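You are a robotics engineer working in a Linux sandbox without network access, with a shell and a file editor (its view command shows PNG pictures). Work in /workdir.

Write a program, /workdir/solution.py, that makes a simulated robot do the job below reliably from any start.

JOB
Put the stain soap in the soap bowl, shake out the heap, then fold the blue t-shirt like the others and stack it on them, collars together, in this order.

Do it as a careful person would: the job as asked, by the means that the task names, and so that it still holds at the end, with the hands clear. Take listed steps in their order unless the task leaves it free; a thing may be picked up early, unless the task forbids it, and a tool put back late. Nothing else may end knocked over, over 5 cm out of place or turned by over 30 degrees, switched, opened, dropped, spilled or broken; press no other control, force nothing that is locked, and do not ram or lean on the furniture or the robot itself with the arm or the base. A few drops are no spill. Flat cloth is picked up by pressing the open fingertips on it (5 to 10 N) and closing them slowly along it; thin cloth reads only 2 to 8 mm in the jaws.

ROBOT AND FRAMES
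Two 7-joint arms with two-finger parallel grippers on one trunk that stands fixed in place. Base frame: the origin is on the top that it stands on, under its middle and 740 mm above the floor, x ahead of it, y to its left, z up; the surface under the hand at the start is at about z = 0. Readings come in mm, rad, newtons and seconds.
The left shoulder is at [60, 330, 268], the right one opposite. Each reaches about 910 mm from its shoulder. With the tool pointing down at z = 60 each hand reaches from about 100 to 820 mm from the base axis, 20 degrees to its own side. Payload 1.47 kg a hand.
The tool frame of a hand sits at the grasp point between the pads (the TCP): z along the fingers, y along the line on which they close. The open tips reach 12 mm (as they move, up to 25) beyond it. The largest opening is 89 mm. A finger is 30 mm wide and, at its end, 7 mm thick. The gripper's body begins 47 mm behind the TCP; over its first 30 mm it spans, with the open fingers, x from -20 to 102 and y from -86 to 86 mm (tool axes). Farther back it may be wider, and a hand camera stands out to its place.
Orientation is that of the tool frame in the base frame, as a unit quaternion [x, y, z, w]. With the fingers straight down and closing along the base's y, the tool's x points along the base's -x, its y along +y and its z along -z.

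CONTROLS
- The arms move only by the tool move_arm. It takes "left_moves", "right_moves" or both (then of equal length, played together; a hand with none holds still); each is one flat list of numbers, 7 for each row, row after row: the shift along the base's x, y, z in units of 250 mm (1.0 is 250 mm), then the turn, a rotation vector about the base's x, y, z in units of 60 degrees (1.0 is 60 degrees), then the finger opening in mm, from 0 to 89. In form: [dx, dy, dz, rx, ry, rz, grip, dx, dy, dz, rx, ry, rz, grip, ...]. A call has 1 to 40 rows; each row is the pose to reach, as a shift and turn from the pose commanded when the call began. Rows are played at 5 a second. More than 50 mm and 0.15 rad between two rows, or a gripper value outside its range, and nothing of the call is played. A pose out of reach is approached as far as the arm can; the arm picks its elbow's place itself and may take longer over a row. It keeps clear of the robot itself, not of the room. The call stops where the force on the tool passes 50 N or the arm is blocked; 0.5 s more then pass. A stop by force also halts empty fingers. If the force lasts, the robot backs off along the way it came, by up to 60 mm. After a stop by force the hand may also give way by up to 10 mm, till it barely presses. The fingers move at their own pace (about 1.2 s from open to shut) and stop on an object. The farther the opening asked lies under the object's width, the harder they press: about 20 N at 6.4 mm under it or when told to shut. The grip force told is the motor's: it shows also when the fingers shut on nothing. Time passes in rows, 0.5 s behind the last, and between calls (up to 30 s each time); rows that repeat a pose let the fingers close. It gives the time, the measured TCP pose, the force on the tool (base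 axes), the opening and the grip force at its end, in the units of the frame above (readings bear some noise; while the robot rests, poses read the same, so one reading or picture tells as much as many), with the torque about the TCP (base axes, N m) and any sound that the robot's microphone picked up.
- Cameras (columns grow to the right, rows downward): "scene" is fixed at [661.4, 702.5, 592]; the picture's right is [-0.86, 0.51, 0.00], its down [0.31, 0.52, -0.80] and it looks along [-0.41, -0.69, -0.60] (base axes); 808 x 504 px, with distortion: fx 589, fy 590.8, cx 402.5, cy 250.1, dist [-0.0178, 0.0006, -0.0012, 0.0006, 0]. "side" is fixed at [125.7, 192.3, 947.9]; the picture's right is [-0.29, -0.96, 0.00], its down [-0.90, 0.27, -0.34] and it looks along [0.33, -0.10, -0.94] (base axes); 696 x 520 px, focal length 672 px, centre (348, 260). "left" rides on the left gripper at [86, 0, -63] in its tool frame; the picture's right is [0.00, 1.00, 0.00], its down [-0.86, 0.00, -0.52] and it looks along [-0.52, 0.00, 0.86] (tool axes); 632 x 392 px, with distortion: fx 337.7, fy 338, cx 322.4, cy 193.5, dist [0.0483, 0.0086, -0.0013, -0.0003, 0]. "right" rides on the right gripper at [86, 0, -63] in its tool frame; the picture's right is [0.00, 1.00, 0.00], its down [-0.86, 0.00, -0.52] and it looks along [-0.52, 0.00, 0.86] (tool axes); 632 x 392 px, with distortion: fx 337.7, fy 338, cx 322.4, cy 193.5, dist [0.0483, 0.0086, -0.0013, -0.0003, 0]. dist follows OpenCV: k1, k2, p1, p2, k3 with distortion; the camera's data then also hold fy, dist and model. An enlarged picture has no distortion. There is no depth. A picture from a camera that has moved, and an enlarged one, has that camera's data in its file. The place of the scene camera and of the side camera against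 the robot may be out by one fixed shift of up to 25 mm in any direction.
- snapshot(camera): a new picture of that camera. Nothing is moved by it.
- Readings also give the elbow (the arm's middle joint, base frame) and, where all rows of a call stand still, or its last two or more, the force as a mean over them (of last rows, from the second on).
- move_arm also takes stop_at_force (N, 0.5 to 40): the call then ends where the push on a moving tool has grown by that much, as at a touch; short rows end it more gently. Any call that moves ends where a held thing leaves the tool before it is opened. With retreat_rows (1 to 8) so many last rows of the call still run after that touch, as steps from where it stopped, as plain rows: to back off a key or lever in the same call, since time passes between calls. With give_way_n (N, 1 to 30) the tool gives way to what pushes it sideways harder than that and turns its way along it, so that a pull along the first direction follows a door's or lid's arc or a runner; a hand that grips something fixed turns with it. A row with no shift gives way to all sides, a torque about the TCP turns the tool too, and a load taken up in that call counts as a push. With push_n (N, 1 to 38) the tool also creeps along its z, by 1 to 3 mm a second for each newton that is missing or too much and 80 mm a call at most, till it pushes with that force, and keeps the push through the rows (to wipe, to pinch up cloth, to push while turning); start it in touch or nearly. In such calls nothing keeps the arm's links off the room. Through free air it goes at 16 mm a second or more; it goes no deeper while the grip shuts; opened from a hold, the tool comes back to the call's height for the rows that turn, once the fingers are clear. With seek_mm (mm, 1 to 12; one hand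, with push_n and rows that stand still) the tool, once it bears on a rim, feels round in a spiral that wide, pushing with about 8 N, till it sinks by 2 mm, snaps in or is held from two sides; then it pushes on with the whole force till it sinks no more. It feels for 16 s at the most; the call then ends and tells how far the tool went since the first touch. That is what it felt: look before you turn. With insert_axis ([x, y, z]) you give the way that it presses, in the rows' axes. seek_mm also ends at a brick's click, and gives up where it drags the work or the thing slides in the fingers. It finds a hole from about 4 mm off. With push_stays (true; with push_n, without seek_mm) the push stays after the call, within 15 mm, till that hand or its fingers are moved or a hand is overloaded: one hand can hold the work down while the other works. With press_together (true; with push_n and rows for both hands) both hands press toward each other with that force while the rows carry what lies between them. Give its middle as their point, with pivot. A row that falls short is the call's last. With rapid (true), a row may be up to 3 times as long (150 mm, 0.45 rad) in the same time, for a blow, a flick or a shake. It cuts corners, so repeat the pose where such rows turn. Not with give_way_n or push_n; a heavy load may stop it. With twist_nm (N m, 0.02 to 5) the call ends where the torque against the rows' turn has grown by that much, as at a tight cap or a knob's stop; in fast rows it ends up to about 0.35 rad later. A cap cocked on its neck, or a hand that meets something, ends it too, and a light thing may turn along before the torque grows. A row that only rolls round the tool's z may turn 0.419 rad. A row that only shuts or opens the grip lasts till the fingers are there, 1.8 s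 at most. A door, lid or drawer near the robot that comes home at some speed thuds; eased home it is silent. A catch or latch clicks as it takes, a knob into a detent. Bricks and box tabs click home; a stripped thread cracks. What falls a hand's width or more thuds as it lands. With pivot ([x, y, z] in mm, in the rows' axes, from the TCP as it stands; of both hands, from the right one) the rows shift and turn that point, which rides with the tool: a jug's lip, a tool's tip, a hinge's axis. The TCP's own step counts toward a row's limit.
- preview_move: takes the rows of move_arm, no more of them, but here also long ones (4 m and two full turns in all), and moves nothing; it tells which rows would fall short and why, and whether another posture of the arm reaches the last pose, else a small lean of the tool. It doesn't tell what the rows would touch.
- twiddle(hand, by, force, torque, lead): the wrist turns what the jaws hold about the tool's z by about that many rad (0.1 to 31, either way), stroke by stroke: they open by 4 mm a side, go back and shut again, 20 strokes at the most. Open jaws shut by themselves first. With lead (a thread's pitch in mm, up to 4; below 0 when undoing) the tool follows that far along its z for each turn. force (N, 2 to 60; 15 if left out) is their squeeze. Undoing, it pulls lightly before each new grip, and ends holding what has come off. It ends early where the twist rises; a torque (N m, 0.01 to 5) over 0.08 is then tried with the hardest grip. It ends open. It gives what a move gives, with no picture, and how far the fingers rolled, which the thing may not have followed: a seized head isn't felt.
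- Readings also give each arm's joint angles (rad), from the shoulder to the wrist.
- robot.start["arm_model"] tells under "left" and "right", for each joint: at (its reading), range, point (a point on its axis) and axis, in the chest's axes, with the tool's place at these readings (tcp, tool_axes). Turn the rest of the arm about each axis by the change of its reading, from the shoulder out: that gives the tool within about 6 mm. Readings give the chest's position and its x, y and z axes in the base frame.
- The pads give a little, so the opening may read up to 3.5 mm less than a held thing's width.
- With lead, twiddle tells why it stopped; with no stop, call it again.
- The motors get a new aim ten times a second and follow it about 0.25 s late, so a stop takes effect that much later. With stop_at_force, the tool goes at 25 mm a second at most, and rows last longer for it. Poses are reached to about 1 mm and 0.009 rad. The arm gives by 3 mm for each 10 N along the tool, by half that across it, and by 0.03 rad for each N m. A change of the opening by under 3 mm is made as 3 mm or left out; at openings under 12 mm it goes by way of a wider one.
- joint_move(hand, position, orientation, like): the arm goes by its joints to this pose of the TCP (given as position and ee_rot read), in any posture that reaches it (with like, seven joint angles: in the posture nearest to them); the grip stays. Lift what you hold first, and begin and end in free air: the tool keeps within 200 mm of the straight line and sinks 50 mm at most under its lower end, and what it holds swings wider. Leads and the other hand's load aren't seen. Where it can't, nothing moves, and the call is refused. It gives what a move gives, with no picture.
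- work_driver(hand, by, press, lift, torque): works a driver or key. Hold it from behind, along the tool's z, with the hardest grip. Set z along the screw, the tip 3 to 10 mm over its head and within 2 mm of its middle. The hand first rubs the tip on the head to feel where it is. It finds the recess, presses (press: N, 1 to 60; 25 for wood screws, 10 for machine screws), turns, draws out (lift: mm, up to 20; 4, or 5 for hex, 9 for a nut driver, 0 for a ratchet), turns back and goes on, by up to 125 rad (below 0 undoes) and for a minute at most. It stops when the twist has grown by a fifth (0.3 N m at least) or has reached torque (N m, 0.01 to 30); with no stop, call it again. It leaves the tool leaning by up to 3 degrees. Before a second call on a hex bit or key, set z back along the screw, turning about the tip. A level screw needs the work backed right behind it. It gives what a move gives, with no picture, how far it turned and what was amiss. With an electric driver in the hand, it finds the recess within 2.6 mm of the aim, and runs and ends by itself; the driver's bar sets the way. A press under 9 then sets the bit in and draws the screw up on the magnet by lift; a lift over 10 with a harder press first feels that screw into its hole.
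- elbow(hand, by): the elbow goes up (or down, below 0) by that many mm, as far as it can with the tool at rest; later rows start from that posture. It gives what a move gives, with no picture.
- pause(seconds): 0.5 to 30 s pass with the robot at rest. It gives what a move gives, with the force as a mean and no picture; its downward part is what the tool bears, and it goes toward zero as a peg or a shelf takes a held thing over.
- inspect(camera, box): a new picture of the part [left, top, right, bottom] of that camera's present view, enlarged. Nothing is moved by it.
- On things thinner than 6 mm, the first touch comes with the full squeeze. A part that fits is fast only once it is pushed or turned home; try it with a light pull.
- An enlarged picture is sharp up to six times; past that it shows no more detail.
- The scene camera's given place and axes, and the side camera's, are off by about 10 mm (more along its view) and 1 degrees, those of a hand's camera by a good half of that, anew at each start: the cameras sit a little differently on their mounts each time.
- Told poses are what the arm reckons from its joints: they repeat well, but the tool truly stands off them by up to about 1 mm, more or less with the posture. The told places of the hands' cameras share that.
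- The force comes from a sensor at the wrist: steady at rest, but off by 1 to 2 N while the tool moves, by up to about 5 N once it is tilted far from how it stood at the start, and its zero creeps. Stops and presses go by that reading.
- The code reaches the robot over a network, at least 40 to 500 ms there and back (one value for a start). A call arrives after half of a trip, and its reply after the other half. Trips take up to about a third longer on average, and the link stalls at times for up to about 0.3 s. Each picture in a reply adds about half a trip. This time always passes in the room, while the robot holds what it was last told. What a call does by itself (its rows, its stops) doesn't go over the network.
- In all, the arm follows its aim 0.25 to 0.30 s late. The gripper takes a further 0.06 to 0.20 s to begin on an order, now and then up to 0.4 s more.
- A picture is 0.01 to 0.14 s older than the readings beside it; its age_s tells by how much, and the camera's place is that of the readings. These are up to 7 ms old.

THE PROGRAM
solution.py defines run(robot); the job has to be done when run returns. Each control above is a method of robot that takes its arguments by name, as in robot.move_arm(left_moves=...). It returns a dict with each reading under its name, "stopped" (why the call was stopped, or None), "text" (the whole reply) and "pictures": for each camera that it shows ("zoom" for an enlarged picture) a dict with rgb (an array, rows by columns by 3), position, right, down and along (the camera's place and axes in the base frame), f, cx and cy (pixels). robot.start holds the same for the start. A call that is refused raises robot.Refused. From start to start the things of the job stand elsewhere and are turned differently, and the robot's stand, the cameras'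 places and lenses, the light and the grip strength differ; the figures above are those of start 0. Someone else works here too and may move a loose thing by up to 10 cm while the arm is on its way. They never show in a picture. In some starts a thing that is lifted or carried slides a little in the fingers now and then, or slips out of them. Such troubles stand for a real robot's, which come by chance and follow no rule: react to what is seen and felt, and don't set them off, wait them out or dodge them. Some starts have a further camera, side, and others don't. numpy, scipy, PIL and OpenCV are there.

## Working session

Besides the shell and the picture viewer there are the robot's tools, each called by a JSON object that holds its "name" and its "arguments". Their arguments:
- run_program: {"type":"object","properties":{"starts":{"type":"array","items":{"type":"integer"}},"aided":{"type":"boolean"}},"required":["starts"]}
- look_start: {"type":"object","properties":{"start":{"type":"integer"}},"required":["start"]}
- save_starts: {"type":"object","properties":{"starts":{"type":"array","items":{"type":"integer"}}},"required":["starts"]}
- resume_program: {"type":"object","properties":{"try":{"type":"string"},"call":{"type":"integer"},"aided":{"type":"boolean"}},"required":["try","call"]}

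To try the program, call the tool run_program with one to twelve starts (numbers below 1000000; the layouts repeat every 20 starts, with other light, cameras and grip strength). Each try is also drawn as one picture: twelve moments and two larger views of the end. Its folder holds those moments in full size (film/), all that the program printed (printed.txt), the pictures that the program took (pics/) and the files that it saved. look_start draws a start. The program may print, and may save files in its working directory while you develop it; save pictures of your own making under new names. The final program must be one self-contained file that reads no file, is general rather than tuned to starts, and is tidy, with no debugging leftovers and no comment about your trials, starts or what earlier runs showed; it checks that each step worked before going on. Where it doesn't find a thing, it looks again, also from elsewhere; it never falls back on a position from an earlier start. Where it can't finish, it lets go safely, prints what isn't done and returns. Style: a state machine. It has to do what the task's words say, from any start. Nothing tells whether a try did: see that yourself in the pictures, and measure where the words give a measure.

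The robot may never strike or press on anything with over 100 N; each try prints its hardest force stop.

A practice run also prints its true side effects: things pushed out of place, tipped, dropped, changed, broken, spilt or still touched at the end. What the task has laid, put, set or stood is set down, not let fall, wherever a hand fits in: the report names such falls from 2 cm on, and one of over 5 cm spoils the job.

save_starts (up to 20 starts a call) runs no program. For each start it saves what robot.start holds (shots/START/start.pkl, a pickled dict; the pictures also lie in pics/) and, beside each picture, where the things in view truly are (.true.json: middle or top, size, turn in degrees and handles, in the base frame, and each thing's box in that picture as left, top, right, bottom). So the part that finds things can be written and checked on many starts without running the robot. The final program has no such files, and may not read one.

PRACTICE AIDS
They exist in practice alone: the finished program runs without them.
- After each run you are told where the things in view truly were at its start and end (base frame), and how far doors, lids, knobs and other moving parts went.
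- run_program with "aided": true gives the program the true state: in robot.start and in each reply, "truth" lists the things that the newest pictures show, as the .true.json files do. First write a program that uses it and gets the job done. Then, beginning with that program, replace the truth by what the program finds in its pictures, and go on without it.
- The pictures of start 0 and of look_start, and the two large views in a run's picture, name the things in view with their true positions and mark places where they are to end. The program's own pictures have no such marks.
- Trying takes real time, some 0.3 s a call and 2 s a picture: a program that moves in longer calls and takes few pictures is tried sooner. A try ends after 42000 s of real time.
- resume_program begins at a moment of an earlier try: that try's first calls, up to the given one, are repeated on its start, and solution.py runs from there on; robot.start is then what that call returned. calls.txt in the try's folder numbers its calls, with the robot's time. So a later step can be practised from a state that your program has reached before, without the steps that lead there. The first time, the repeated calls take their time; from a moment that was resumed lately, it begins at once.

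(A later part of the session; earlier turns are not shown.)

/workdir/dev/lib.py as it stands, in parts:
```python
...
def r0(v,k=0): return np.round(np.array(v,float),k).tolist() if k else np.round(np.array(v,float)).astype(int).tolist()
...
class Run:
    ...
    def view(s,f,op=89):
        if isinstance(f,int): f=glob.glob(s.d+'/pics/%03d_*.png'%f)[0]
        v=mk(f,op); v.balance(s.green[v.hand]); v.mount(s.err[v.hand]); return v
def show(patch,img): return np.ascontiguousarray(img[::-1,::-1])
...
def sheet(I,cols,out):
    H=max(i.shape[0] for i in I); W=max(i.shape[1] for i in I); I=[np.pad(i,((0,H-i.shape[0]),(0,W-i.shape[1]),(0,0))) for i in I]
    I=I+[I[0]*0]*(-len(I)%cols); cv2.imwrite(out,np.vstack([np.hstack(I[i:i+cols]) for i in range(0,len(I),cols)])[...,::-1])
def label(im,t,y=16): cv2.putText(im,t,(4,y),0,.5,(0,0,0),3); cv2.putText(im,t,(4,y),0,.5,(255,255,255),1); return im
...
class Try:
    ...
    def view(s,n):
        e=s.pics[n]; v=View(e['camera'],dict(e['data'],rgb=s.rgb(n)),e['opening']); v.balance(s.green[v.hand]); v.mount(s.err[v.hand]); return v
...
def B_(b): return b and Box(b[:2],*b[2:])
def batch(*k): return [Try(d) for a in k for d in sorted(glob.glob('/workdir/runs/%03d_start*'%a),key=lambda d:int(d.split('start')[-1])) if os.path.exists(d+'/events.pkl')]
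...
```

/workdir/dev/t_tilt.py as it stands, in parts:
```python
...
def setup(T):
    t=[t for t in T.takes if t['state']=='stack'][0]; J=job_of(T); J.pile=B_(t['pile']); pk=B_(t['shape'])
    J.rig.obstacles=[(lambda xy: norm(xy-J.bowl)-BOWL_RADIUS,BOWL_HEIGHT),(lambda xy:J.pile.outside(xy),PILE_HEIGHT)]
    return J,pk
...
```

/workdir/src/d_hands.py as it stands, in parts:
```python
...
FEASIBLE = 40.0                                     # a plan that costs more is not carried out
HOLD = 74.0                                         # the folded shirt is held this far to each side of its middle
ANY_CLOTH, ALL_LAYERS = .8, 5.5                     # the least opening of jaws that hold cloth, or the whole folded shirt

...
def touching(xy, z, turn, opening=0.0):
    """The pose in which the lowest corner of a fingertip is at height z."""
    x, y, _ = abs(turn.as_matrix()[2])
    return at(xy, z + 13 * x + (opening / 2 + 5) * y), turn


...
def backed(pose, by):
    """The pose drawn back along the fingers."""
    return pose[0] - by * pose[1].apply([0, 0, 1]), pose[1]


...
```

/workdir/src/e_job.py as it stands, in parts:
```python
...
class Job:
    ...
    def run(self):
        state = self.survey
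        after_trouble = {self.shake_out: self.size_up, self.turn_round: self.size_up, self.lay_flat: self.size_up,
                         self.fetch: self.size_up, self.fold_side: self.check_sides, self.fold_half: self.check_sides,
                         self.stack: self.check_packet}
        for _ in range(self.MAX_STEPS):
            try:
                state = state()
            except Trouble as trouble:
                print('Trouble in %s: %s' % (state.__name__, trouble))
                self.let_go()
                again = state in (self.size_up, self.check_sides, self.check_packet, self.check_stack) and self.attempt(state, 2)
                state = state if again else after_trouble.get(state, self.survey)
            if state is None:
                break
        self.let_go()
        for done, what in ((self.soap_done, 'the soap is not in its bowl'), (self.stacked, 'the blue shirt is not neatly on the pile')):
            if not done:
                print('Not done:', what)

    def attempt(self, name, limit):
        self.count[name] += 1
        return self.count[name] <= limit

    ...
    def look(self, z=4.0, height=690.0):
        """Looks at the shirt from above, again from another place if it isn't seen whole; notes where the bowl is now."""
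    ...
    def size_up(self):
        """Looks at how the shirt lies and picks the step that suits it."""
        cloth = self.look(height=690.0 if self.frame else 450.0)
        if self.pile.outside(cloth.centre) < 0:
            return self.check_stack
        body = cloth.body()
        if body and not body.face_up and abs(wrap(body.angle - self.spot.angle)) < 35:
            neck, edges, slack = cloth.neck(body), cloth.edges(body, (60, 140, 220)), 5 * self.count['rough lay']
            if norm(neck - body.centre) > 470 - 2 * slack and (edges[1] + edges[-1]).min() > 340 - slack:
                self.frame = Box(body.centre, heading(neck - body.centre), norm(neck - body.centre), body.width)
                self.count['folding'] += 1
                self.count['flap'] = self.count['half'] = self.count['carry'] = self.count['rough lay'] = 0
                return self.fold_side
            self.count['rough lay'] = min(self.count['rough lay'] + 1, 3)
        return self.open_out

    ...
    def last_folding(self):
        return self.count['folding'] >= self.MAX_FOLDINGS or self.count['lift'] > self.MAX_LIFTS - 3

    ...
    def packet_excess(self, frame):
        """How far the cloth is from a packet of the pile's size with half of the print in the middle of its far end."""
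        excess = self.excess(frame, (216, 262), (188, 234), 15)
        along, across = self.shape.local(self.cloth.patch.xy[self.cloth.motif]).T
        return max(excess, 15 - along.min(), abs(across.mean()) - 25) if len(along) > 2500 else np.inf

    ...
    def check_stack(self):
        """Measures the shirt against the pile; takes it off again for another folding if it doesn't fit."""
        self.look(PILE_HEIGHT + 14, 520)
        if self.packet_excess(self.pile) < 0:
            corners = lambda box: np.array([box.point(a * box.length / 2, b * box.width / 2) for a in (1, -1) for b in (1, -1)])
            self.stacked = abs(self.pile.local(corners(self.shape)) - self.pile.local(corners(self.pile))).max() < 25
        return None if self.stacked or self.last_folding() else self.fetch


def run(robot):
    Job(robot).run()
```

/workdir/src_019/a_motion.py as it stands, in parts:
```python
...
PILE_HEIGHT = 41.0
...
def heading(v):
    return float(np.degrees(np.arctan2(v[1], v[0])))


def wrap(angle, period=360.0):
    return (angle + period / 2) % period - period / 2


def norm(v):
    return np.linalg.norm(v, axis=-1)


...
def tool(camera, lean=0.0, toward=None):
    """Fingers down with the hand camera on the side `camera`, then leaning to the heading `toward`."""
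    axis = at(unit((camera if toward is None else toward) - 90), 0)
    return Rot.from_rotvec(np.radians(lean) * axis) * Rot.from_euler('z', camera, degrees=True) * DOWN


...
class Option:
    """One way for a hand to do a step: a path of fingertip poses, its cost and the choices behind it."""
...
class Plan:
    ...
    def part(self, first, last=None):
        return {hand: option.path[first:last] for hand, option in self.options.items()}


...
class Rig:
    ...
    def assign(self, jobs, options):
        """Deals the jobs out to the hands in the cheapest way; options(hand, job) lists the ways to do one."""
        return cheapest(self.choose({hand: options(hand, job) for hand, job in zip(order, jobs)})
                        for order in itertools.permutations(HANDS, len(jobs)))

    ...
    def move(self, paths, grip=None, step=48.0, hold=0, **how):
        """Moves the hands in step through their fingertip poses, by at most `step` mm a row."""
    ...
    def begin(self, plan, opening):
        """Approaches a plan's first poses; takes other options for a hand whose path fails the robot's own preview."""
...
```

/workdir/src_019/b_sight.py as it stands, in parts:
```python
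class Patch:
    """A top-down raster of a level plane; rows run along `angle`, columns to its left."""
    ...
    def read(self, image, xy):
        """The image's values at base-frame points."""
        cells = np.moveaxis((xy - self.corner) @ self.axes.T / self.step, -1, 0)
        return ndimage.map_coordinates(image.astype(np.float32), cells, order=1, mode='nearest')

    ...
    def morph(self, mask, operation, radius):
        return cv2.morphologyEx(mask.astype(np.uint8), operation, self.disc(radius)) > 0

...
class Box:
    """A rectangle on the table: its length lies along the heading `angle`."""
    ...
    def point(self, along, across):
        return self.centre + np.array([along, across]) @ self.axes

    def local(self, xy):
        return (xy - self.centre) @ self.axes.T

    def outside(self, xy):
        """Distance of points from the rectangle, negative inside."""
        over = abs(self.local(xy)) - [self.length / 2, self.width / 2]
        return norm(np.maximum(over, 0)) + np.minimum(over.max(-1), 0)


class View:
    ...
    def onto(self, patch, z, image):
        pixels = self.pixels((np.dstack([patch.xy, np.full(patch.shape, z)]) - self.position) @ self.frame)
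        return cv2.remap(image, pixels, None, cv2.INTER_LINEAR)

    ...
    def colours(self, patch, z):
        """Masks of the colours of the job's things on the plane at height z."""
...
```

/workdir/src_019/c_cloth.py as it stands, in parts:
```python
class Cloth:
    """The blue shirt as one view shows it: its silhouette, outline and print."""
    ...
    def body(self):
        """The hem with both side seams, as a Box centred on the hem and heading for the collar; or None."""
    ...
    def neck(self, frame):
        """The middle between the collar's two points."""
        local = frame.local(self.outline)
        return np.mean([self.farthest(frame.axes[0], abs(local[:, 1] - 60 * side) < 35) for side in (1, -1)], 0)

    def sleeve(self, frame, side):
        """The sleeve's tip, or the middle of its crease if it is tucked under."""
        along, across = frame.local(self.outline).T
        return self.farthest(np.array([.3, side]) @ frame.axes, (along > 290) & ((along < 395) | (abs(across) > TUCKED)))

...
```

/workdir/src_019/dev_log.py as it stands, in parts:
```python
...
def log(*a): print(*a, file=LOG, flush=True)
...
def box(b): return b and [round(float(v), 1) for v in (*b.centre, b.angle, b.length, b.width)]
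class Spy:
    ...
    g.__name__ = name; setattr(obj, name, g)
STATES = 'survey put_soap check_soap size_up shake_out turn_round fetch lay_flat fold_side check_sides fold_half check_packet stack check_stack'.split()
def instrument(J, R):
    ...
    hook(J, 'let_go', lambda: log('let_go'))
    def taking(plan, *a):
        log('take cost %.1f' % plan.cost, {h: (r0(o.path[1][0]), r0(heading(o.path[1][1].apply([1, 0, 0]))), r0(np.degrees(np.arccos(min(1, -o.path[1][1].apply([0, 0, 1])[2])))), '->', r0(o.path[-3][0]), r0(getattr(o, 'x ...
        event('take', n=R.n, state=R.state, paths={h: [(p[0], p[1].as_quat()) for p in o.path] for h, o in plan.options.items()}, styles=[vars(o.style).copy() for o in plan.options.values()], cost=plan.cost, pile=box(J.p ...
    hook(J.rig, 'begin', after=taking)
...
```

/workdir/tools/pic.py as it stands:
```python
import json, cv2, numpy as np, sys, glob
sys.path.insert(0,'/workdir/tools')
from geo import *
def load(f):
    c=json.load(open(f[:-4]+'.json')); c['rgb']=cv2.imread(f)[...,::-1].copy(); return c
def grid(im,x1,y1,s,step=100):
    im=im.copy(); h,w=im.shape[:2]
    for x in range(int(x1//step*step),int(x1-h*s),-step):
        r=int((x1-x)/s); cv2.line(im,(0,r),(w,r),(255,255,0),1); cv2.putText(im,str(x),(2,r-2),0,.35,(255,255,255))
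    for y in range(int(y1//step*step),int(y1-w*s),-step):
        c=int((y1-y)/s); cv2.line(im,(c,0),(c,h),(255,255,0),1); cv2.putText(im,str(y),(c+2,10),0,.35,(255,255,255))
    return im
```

View /workdir/view/a.png

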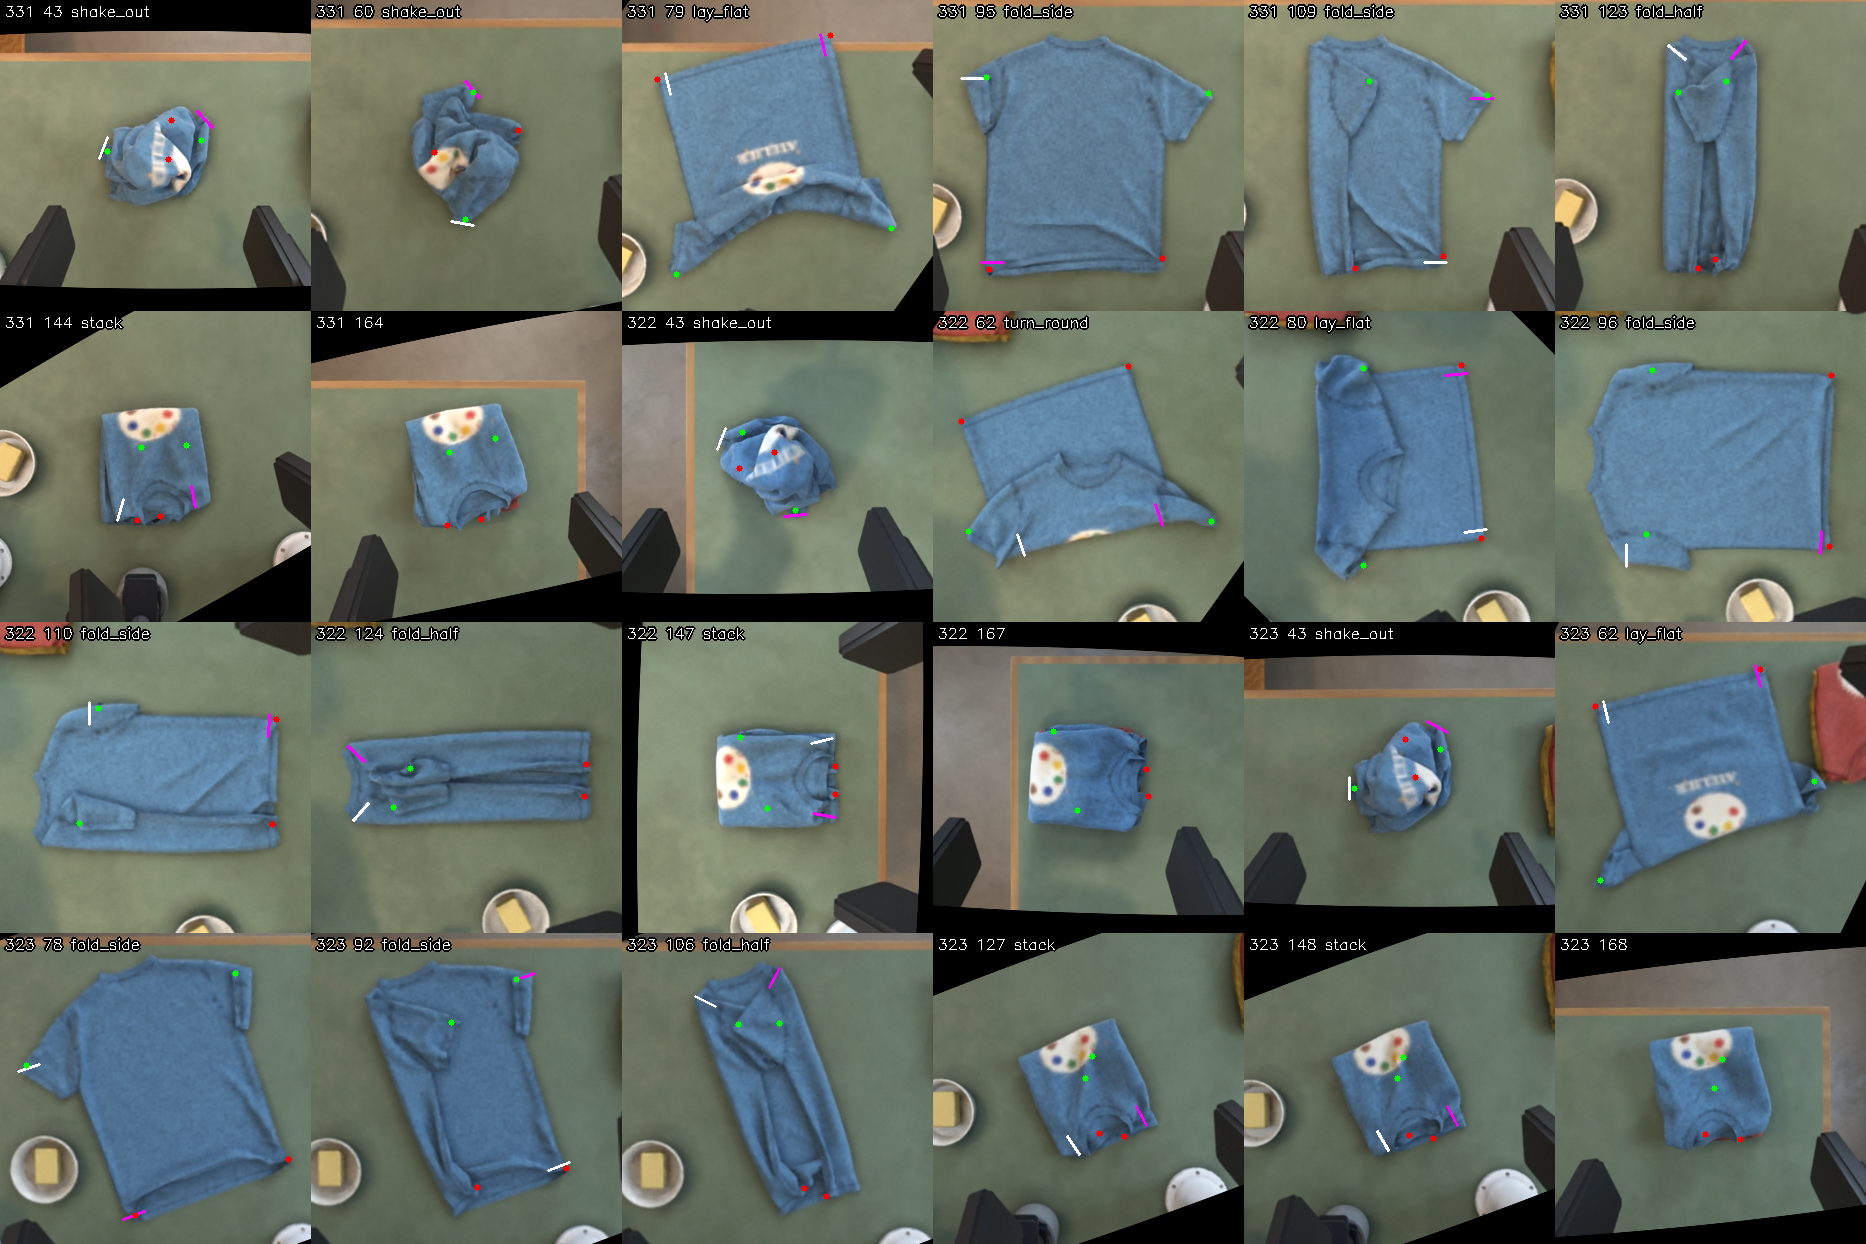

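```bash
cd /workdir && cat > dev/flatq.py <<'EOF'
exec(open('/workdir/dev/lib.py').read())
R_=[]
for T in batch(*map(int,sys.argv[1:])):
    for k,t in enumerate(T.takes):
        if t['state']!='fold_side' or T.takes[k-1]['state']=='fold_side': continue
        l=[l for l in T.looks if l['n']<=t['n']][-1]; v=T.view(l['n']); c=Cloth(v,T.table,4); b=c.body(); L=norm(c.neck(b)-b.centre); fr=Box(b.centre,heading(c.neck(b)-b.centre),L,b.width)
        q=Patch(fr.point(190,0),(175,155),1.5,fr.angle); g=v.onto(q,4,v.tones)[...,0]; w=cv2.GaussianBlur(g,(0,0),2.5)-cv2.GaussianBlur(g,(0,0),12); w=w[3:-3,3:-3]
        M=[m for m in T.E if m['kind']=='measure' and m['n']>t['n']]; nxt=[x['n'] for x in T.takes[k:] if x['state'] in('shake_out','fetch','lay_flat','turn_round')]+[1e9]; M=[m for m in M if m['n']<nxt[0]]
        sl=[abs(fr.local(c.sleeve(fr,s))[1]) for s in (1,-1)]
        q=Patch(fr.point(240,0),(270,280),2.2,fr.angle); im=label(show(q,v.onto(q,4,v.rgb)),'%s %.0f w%.0f'%(T.name,L,1000*w.std()))
        R_.append((L,'%4s len %3.0f skew %4.1f misfit %.1f wrinkle %3.0f sleeves %s | %s'%(T.name,L,wrap(fr.angle-b.angle),b.misfit,1000*w.std(),r0(sl),' '.join('%s %dx%d ex %d'%(m['state'][6:],*m['shape'][3:],m['excess']) for m in M)),im))
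R_.sort(key=lambda r:r[0])
for r in R_: print(r[1])
sheet([r[2] for r in R_][:42],7,'/workdir/view/a.png')
EOF
python dev/flatq.py 17 18 19
```

```text
 112 len 471 skew -0.6 misfit 1.5 wrinkle  23 sleeves [275, 228] | sides 472x188 ex -11 packet 229x204 ex -8 stack 227x224 ex -7
 331 len 473 skew -1.0 misfit 2.0 wrinkle  36 sleeves [223, 272] | sides 462x185 ex -9 packet 227x213 ex -9 stack 224x216 ex 0
 132 len 474 skew -0.8 misfit 1.3 wrinkle  18 sleeves [216, 203] | sides 475x181 ex -11
 104 len 475 skew -0.6 misfit 1.5 wrinkle  31 sleeves [219, 192] | sides 467x185 ex -7 packet 239x198 ex -2 stack 232x194 ex 1
 312 len 476 skew -1.0 misfit 2.6 wrinkle  54 sleeves [212, 265] | sides 468x184 ex -11 packet 234x195 ex -5 stack 230x210 ex -3
 122 len 477 skew  0.6 misfit 1.5 wrinkle  18 sleeves [218, 261] | sides 465x188 ex -11 packet 232x202 ex -8 stack 225x211 ex -7
 102 len 479 skew  0.8 misfit 0.7 wrinkle  21 sleeves [225, 238] | sides 477x197 ex -10 packet 239x209 ex -10 stack 228x210 ex 0
 332 len 485 skew  0.3 misfit 0.6 wrinkle  25 sleeves [222, 213] | sides 476x183 ex -12 packet 238x199 ex -9 stack 237x210 ex -8
 322 len 487 skew  1.2 misfit 1.0 wrinkle  26 sleeves [207, 189] | sides 482x177 ex -11 packet 237x191 ex -3 stack 229x204 ex -4
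 302 len 487 skew  0.0 misfit 0.4 wrinkle  27 sleeves [206, 205] | sides 479x183 ex -11 packet 238x193 ex -5 stack 212x204 ex 4
 300 len 488 skew  0.2 misfit 1.0 wrinkle  36 sleeves [214, 220] | sides 481x189 ex -11 packet 239x205 ex -10 stack 234x208 ex -6
 303 len 490 skew -0.2 misfit 1.1 wrinkle  22 sleeves [228, 224] | sides 477x189 ex -11 packet 241x202 ex -12 stack 229x208 ex -1
 324 len 490 skew  0.0 misfit 1.1 wrinkle  43 sleeves [267, 207] | sides 482x191 ex -13 packet 235x210 ex -11 packet 224x212 ex -8 stack 226x221 ex -5
 301 len 490 skew  0.9 misfit 0.7 wrinkle  34 sleeves [268, 265] | sides 482x198 ex -11 packet 233x218 ex -12 stack 218x227 ex -2
 114 len 490 skew  0.3 misfit 1.0 wrinkle  30 sleeves [223, 220] | sides 484x192 ex -13 packet 235x206 ex -11 stack 231x219 ex -4
 302 len 491 skew  0.2 misfit 0.7 wrinkle  42 sleeves [235, 216] | sides 480x195 ex -12 packet 237x209 ex -8 stack 224x221 ex -4
 111 len 491 skew  0.2 misfit 0.8 wrinkle  30 sleeves [222, 268] | sides 483x195 ex -12 packet 235x210 ex -10 stack 231x218 ex -5
 106 len 492 skew -0.1 misfit 0.9 wrinkle  28 sleeves [222, 232] | sides 477x191 ex -11 packet 234x207 ex -12 stack 222x213 ex -2
 318 len 492 skew  0.5 misfit 0.7 wrinkle  17 sleeves [264, 233] | sides 482x198 ex -12 packet 235x210 ex -12 stack 234x210 ex -7
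 316 len 492 skew -0.2 misfit 0.8 wrinkle  38 sleeves [267, 259] | sides 480x190 ex -11 packet 236x207 ex -11 stack 230x220 ex -3
 305 len 493 skew  0.1 misfit 0.4 wrinkle  27 sleeves [264, 222] | sides 481x190 ex -13 packet 235x206 ex -12 stack 230x214 ex -4
 321 len 493 skew  0.3 misfit 0.6 wrinkle  31 sleeves [270, 261] | sides 482x188 ex -13 packet 235x201 ex -11 stack 226x218 ex -4
 339 len 493 skew  0.3 misfit 0.8 wrinkle  33 sleeves [219, 267] | sides 485x192 ex -13 packet 236x200 ex -11 packet 228x203 ex -12 stack 230x210 ex -7
 329 len 493 skew  0.3 misfit 0.8 wrinkle  27 sleeves [268, 233] | sides 479x191 ex -12 packet 238x211 ex -10 packet 226x214 ex -10 stack 221x214 ex -5
 326 len 493 skew  0.8 misfit 0.6 wrinkle  32 sleeves [267, 242] | sides 484x191 ex -13 packet 235x203 ex -11 stack 227x214 ex -5
 333 len 493 skew  0.1 misfit 1.1 wrinkle  30 sleeves [265, 253] | sides 479x192 ex -12 packet 231x211 ex -11 stack 229x220 ex -5
 113 len 493 skew -0.1 misfit 0.9 wrinkle  39 sleeves [265, 222] | sides 479x195 ex -12 packet 237x215 ex -12 stack 229x226 ex -7
 307 len 493 skew  0.2 misfit 0.8 wrinkle  26 sleeves [222, 264] | sides 483x199 ex -12 packet 236x216 ex -9 stack 230x224 ex -9
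 299 len 494 skew -0.0 misfit 0.9 wrinkle  31 sleeves [270, 267] | sides 483x196 ex -12 packet 235x218 ex -10 stack 226x220 ex -9
 337 len 494 skew  0.1 misfit 0.8 wrinkle  43 sleeves [265, 237] | sides 484x186 ex -12 packet 233x198 ex -8 stack 230x215 ex 0
 334 len 494 skew -0.0 misfit 0.6 wrinkle  26 sleeves [220, 231] | sides 484x189 ex -13 packet 233x207 ex -11 packet 222x210 ex -6 stack 230x213 ex -7
 315 len 494 skew  0.1 misfit 1.0 wrinkle  26 sleeves [249, 232] | sides 481x200 ex -9 packet 236x214 ex -8 stack 225x207 ex -4
 104 len 494 skew  0.4 misfit 0.9 wrinkle  35 sleeves [265, 178] | sides 483x196 ex -7 packet 243x222 ex 1
 303 len 494 skew -0.2 misfit 0.9 wrinkle  27 sleeves [264, 235] | sides 482x191 ex -12 packet 240x208 ex -11 stack 215x223 ex 0
 308 len 494 skew -0.0 misfit 0.9 wrinkle  24 sleeves [266, 238] | sides 483x189 ex -12 packet 233x208 ex -11 stack 229x219 ex -3
 323 len 495 skew  0.4 misfit 0.7 wrinkle  38 sleeves [267, 235] | sides 484x198 ex -13 packet 234x213 ex -12 packet 229x210 ex -11 stack 220x217 ex -4
 310 len 495 skew -0.3 misfit 0.8 wrinkle  30 sleeves [269, 233] | sides 485x197 ex -13 packet 236x214 ex -12 stack 231x222 ex -8
 117 len 495 skew  0.3 misfit 1.0 wrinkle  25 sleeves [222, 265] | sides 480x194 ex -12 packet 239x213 ex -10 stack 233x221 ex -11
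 109 len 495 skew  0.2 misfit 0.7 wrinkle  23 sleeves [262, 241] | sides 480x186 ex -13 packet 238x208 ex -10 stack 233x215 ex -8
 300 len 495 skew  0.1 misfit 0.7 wrinkle  33 sleeves [268, 235] | sides 486x195 ex -12 packet 235x215 ex 0
```

View /workdir/view/a.png

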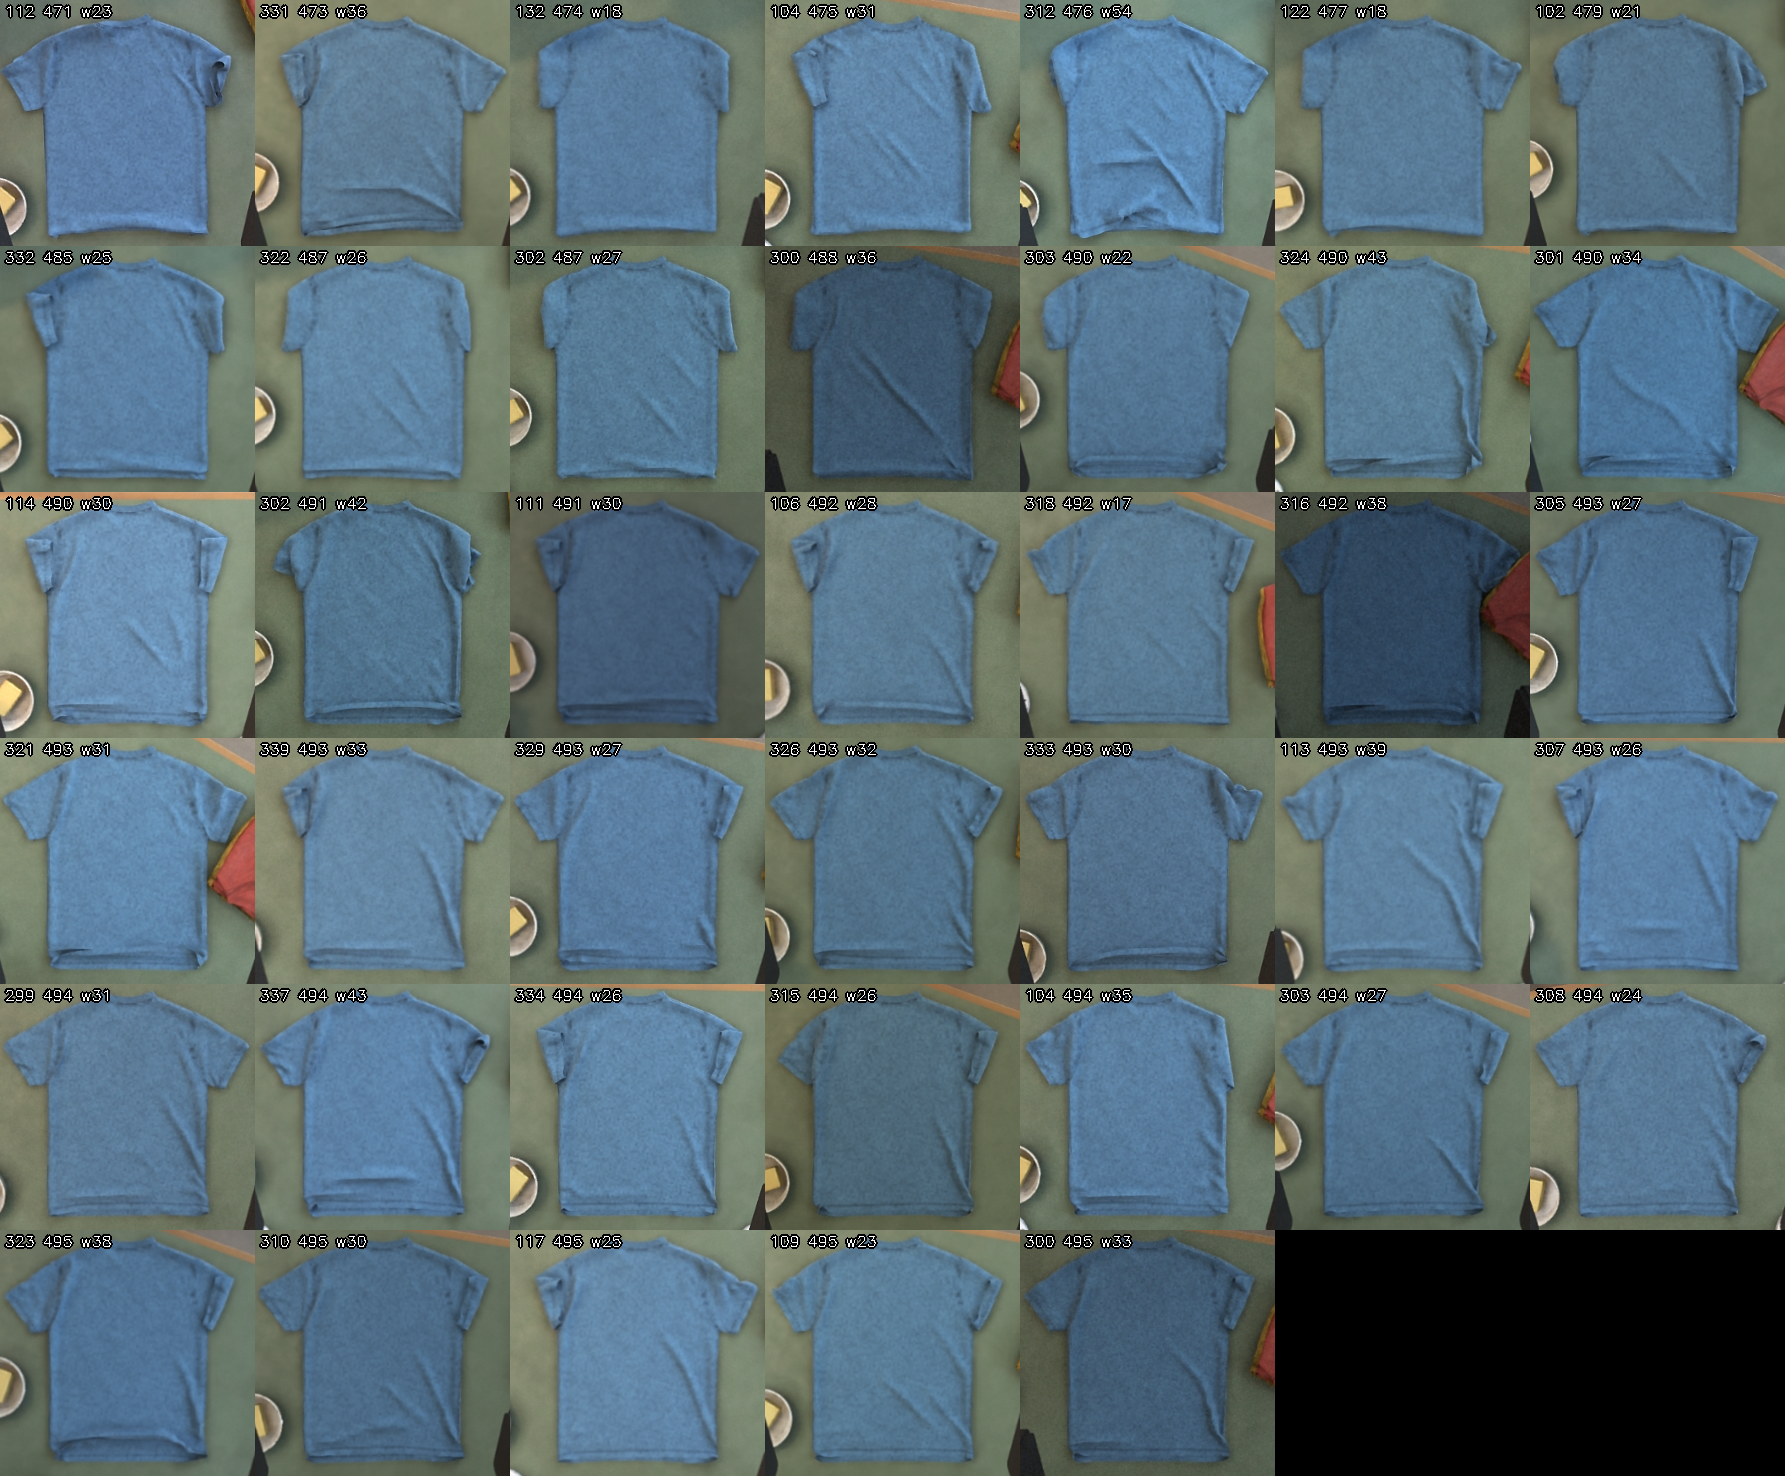

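```bash
cd /workdir && for d in runs/01[5-9]_start*; do s=$(grep -h "^STATE\|^CAP" $d/log.txt | awk '{print ($1=="CAP")?"CAP":$2}' | grep -v "check_\|size_up\|survey\|put_soap" | tr '\n' ' '); [ "$s" != "shake_out lay_flat fold_side fold_side fold_half stack " ] && echo "${d#runs/}: $s"; done
```

```text
015_start81: shake_out lay_flat fold_side fold_side fold_half stack fetch shake_out CAP 
015_start82: shake_out lay_flat lay_flat lay_flat fold_side fold_side fold_half shake_out shake_out CAP 
015_start87: shake_out lay_flat fold_side fold_side fold_half stack fetch shake_out CAP 
015_start90: shake_out lay_flat fold_side fold_side fold_half stack fetch shake_out CAP 
015_start92: shake_out lay_flat lay_flat lay_flat lay_flat fold_side fold_side shake_out CAP 
016_start12: 
016_start2: 
016_start82: 
016_start92: 
017_start102: shake_out shake_out shake_out lay_flat turn_round lay_flat fold_side fold_side fold_half stack 
017_start104: shake_out lay_flat fold_side fold_side fold_half shake_out shake_out shake_out lay_flat fold_side fold_side fold_half stack fetch CAP 
017_start112: shake_out lay_flat turn_round lay_flat fold_side fold_side fold_half stack 
017_start122: shake_out lay_flat turn_round lay_flat fold_side fold_side fold_half stack 
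017_start132: shake_out lay_flat turn_round lay_flat fold_side fold_side fold_half shake_out shake_out CAP 
018_start300: shake_out lay_flat fold_side fold_side fold_half shake_out shake_out shake_out lay_flat fold_side fold_side fold_half stack 
018_start302: shake_out lay_flat turn_round lay_flat fold_side fold_side fold_half stack fetch shake_out fetch shake_out shake_out lay_flat fold_side fold_side fold_half stack 
018_start303: shake_out lay_flat fold_side fold_side fold_half stack fetch shake_out shake_out shake_out lay_flat turn_round lay_flat fold_side fold_side fold_half stack 
018_start312: shake_out lay_flat turn_round lay_flat fold_side fold_side fold_half stack 
019_start322: shake_out lay_flat turn_round lay_flat fold_side fold_side fold_half stack 
019_start323: shake_out lay_flat fold_side fold_side fold_half stack stack 
019_start324: shake_out lay_flat fold_side fold_side fold_half stack stack 
019_start329: shake_out lay_flat fold_side fold_side fold_half stack stack 
019_start331: shake_out shake_out lay_flat fold_side fold_side fold_half stack 
019_start332: shake_out lay_flat turn_round lay_flat fold_side fold_side fold_half stack 
019_start334: shake_out lay_flat fold_side fold_side fold_half stack stack 
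019_start339: shake_out lay_flat fold_side fold_side fold_half stack stack 
```

```bash
cd /workdir && python - <<'EOF'
def sub(f,a,b):
    s=open(f).read(); assert s.count(a)==1,(f,a,s.count(a)); open(f,'w').write(s.replace(a,b))
d='src/d_hands.py'; e='src/e_job.py'
open(d,'a').write('''
    def plan_pats(self, packet):
        """One open hand pats the shirt on the pile flat, along its sides and its fold, as far as the arm reaches."""
        marks = [(-72, 60), (-15, 60), (38, 60), (76, 60), (64, 0), (76, -60), (38, -60), (-15, -60), (-72, -60)]

        def options(hand, _):
            base, found = self.rig.arms[hand].base, []
            points = [p for p in (packet.point(*mark) for mark in marks) if norm(p - base) < 865] or [packet.centre]
            for flip, more in itertools.product((0, 180), (0, 12)):
                path = []
                for point in points:
                    bearing, lean = heading(point - base), np.clip((norm(point - base) - 665) / 3.2, 0, 58) + more
                    path += [touching(point, PILE_HEIGHT + z, tool(bearing + flip, lean, bearing)) for z in (62, PAT_DEPTH, 62)]
                found.append(Option([backed(path[0], 90)] + path + [backed(path[-1], 60)], 4 * (len(marks) - len(points)) + more / 6))
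            return found

        return self.rig.assign([packet], options)

    def pat(self, plan):
        self.rig.move(self.rig.begin(plan, 50).part(1), step=20)
''')
sub(d,"""ANY_CLOTH, ALL_LAYERS =""","""PAT_DEPTH = 9.0                                     # a pat presses the shirt down to this thickness
ANY_CLOTH, ALL_LAYERS =""")
sub(e,"self.stack: self.check_packet}","self.stack: self.check_packet, self.pat: self.check_stack}")
sub(e,"5 * self.count['rough lay']","6 * self.count['rough lay']")
sub(e,"> 470 - 2 * slack","> 482 - 2 * slack")
sub(e,"""                self.count['flap'] = self.count['half'] = self.count['carry'] = self.count['rough lay'] = 0
""","""                for name in ('flap', 'half', 'carry', 'pat', 'rough lay'):
                    self.count[name] = 0
""")
sub(e,'''        self.look(PILE_HEIGHT + 14, 520)
        if self.packet_excess(self.pile) < 0:
            corners = lambda box: np.array([box.point(a * box.length / 2, b * box.width / 2) for a in (1, -1) for b in (1, -1)])
            self.stacked = abs(self.pile.local(corners(self.shape)) - self.pile.local(corners(self.pile))).max() < 25
        return None if self.stacked or self.last_folding() else self.fetch
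''','''        self.look(PILE_HEIGHT + 14, 520)
        excess = self.packet_excess(self.pile)
        corners = lambda box: self.pile.local(np.array([box.point(a * box.length / 2, b * box.width / 2) for a in (1, -1) for b in (1, -1)]))
        excess = max(excess, abs(corners(self.shape) - corners(self.pile)).max() - 22)
        self.stacked = excess < 0
        if excess < 8 and self.attempt('pat', 1):
            return self.pat
        return None if self.stacked or self.last_folding() else self.fetch

    def pat(self):
        plan = self.hands.plan_pats(self.shape)
        if plan.cost < 2 * FEASIBLE:
            self.hands.pat(plan)
        return self.check_stack
''')
sub('src/dev_log.py',"check_packet stack check_stack'","check_packet stack check_stack pat'")
sub('src/dev_log.py',"    def taking(plan, *a):\n","    def taking(plan, *a):\n        if R.state == 'pat': return log('pat cost %.1f' % plan.cost, plan.hands, [len(o.path) // 3 for o in plan.options.values()])\n")
EOF
cat > dev/t_pats.py <<'EOF'
exec(open('/workdir/dev/t_tilt.py').read().split("if __name__")[0])
for T in batch(18,19):
    J,pk=setup(T); m=[e for e in T.E if e['kind']=='measure'][-1]; t=time.time(); p=J.hands.plan_pats(B_(m['shape'])); (h,o),=p.options.items()
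    print(T.name,h,'cost %.1f own %.1f'%(p.cost,o.cost),'pats',len(o.path)//3,'leans',[r0(np.degrees(np.arccos(min(1,-P[1].apply([0,0,1])[2])))) for P in o.path[2::3]],'%.1fs'%(time.time()-t))
EOF
python dev/t_pats.py; python - <<'EOF'
import glob,re
for f in sorted(glob.glob('/workdir/runs/019*/log.txt'))[:12]:
    L=open(f).read().split('\n'); i=[k for k,l in enumerate(L) if l.startswith('TOUCH pat')][0]
    print([re.sub(r' \| q.*','',re.sub(r'.*real \d+','',l)) for l in L[i+1:i+7] if 'move_arm' in l][1:3])
EOF
```

```text
300 right cost 4.0 own 0.0 pats 9 leans [0, 0, 0, 0, 0, 0, 0, 0, 0] 0.1s
301 right cost 4.0 own 0.0 pats 9 leans [0, 0, 0, 0, 0, 0, 0, 0, 0] 0.1s
302 left cost 8.6 own 0.0 pats 9 leans [8, 6, 5, 5, 24, 42, 42, 43, 45] 0.1s
303 right cost 4.0 own 0.0 pats 9 leans [0, 0, 0, 0, 0, 0, 0, 0, 0] 0.1s
305 right cost 4.0 own 0.0 pats 9 leans [0, 0, 0, 0, 0, 0, 0, 0, 0] 0.1s
307 right cost 4.0 own 0.0 pats 9 leans [0, 0, 0, 0, 0, 0, 0, 0, 0] 0.1s
308 right cost 4.0 own 0.0 pats 9 leans [0, 0, 0, 0, 0, 0, 0, 0, 0] 0.1s
310 right cost 4.0 own 0.0 pats 9 leans [0, 0, 0, 0, 0, 0, 0, 0, 0] 0.1s
312 left cost 18.1 own 4.0 pats 8 leans [30, 24, 19, 16, 35, 53, 55, 58] 0.1s
315 right cost 4.0 own 0.0 pats 9 leans [0, 0, 0, 0, 0, 0, 0, 0, 0] 0.1s
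316 right cost 4.0 own 0.0 pats 9 leans [0, 0, 0, 0, 0, 0, 0, 0, 0] 0.1s
318 right cost 4.0 own 0.0 pats 9 leans [0, 0, 0, 0, 0, 0, 0, 0, 0] 0.1s
321 right cost 4.0 own 0.0 pats 9 leans [0, 0, 0, 0, 0, 0, 0, 0, 0] 0.1s
322 left cost 8.8 own 0.0 pats 9 leans [10, 8, 7, 7, 26, 45, 44, 45, 47] 0.1s
323 right cost 4.0 own 0.0 pats 9 leans [0, 0, 0, 0, 0, 0, 0, 0, 0] 0.1s
324 right cost 4.0 own 0.0 pats 9 leans [0, 0, 0, 0, 0, 0, 0, 0, 0] 0.1s
326 right cost 4.0 own 0.0 pats 9 leans [0, 0, 0, 0, 0, 0, 0, 0, 0] 0.1s
329 right cost 4.0 own 0.0 pats 9 leans [0, 0, 0, 0, 0, 0, 0, 0, 0] 0.1s
331 right cost 4.0 own 0.0 pats 9 leans [0, 0, 0, 0, 0, 0, 0, 0, 0] 0.1s
332 left cost 17.2 own 4.0 pats 8 leans [31, 25, 20, 18, 37, 55, 57, 58] 0.1s
333 right cost 4.0 own 0.0 pats 9 leans [0, 0, 0, 0, 0, 0, 0, 0, 0] 0.1s
334 right cost 4.0 own 0.0 pats 9 leans [0, 0, 0, 0, 0, 0, 0, 0, 0] 0.1s
337 right cost 4.0 own 0.0 pats 9 leans [0, 0, 0, 0, 0, 0, 0, 0, 0] 0.1s
339 right cost 4.0 own 0.0 pats 9 leans [0, 0, 0, 0, 0, 0, 0, 0, 0] 0.1s
[' 35  R [594, -169, 128] 49.6 [-0.5, 0.5, 0.2]  ', ' 35  R [455, -234, 207] 49.6 [-0.2, 0.0, 0.0]  ']
[' 34  L [791, 297, 132] 49.9 [1.9, 0.6, 1.5]  ', ' 34  L [858, 159, 211] 49.9 [2.1, 0.6, 1.9]  ']
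[' 35  R [589, -503, 127] 49.6 [-0.9, 0.1, -0.6]  ', ' 35  R [462, -589, 207] 49.6 [-0.5, 0.2, -0.1]  ']
[' 35  R [544, -341, 127] 50.0 [0.0, 0.2, -0.8]  ', ' 35  R [393, -368, 207] 50.0 [0.0, 0.4, -1.1]  ']
[' 35  R [548, -407, 127] 49.5 [-0.2, 0.2, -0.2]  ', ' 35  R [401, -451, 207] 49.5 [0.0, 0.2, -0.3]  ']
[' 35  R [544, -464, 127] 49.7 [-0.5, 0.2, 0.0]  ', ' 35  R [393, -490, 207] 49.7 [-0.6, -0.1, -0.5]  ']
[' 35  R [580, -488, 127] 49.6 [-0.1, 0.0, 0.4]  ', ' 35  R [462, -585, 207] 49.6 [0.0, 0.0, 0.4]  ']
[' 3  L [792, 182, 282] 88.8 [-0.5, -0.2, -0.6]  ']
[' 35  R [547, -533, 127] 49.9 [0.2, -0.4, -0.8]  ', ' 35  R [404, -591, 207] 49.9 [0.1, -0.3, -0.5]  ']
[' 35  R [506, -489, 126] 49.7 [-0.1, -0.1, 0.1]  ', ' 35  R [360, -533, 207] 49.7 [-0.1, 0.0, 0.2]  ']
[' 35  R [579, -385, 127] 49.5 [0.2, -0.2, -0.1]  ', ' 35  R [430, -420, 207] 49.5 [0.5, -0.1, -0.4]  ']
[' 35  R [577, -423, 126] 49.9 [-0.6, -0.5, 0.3]  ', ' 35  R [428, -462, 207] 49.9 [-0.3, -0.5, 0.3]  ']
```

```bash
cd /workdir && cat > dev/t_red.py <<'EOF'
exec(open('/workdir/dev/lib.py').read())
for T in batch(15,17,18,19):
    for m in [e for e in T.E if e['kind']=='measure' and e['state']=='check_stack']:
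        l=[l for l in T.looks if l['n']<=m['n']][-1]; v=T.view(l['n']); S,P=B_(m['shape']),B_(m['pile'])
        q=Patch(S.centre,220,2.); red=q.xy[q.morph(v.colours(q,PILE_HEIGHT-6)['red'],cv2.MORPH_OPEN,4)]; n=len(red); red=red[T.table.outside(red)<-20]
        C=lambda b:P.local(np.array([b.point(a*b.length/2,c*b.width/2) for a in(1,-1) for c in(1,-1)]))
        print(T.name,'corners %.0f red %.0f (%d/%d) back %.0f'%(abs(C(S)-C(P)).max(),S.outside(red).max(initial=-9),len(red),n,norm(v.position[:2]-S.centre)),end=' | ')
EOF
python dev/t_red.py | fold -w 200
```

```text
80 corners 15 red -9 (62/62) back 6 | 81 corners 40 red -9 (58/58) back 9 | 83 corners 22 red -9 (48/48) back 17 | 85 corners 17 red 8 (78/78) back 15 | 87 corners 27 red -9 (51/51) back 6 | 88 corner
s 24 red 23 (307/307) back 22 | 90 corners 27 red 24 (362/362) back 21 | 95 corners 20 red -9 (55/55) back 4 | 96 corners 21 red -9 (55/55) back 5 | 98 corners 22 red 17 (245/245) back 21 | 102 corner
s 14 red -9 (56/56) back 10 | 104 corners 15 red 6 (102/102) back 9 | 106 corners 17 red 10 (53/53) back 8 | 109 corners 14 red -9 (47/47) back 8 | 111 corners 13 red -9 (63/63) back 6 | 112 corners 1
7 red -9 (56/56) back 97 | 113 corners 23 red -9 (59/59) back 6 | 114 corners 9 red -9 (67/67) back 6 | 117 corners 17 red -9 (37/37) back 5 | 122 corners 10 red -9 (51/51) back 10 | 299 corners 9 red
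 -9 (50/50) back 13 | 300 corners 10 red -9 (56/56) back 6 | 301 corners 24 red 18 (95/95) back 15 | 302 corners 31 red 29 (1103/1103) back 24 | 302 corners 18 red -9 (44/44) back 6 | 303 corners 37 r
ed 23 (226/226) back 11 | 303 corners 18 red -9 (57/57) back 7 | 305 corners 10 red -9 (64/64) back 9 | 307 corners 21 red -9 (52/52) back 6 | 308 corners 14 red -9 (56/56) back 4 | 310 corners 18 red
 -9 (53/53) back 4 | 312 corners 14 red -8 (62/62) back 104 | 315 corners 20 red -9 (58/58) back 11 | 316 corners 15 red -9 (67/67) back 4 | 318 corners 10 red -9 (56/56) back 9 | 321 corners 18 red -
9 (54/54) back 12 | 322 corners 6 red -9 (58/58) back 9 | 323 corners 20 red -9 (55/55) back 9 | 324 corners 13 red -9 (52/52) back 8 | 326 corners 9 red -9 (59/59) back 9 | 329 corners 17 red -9 (43/
43) back 6 | 331 corners 9 red -1 (103/103) back 4 | 332 corners 21 red 5 (232/232) back 114 | 333 corners 21 red -9 (53/53) back 6 | 334 corners 13 red -9 (55/55) back 11 | 337 corners 12 red -9 (58/
58) back 10 | 339 corners 13 red -9 (45/45) back 10 | 
```

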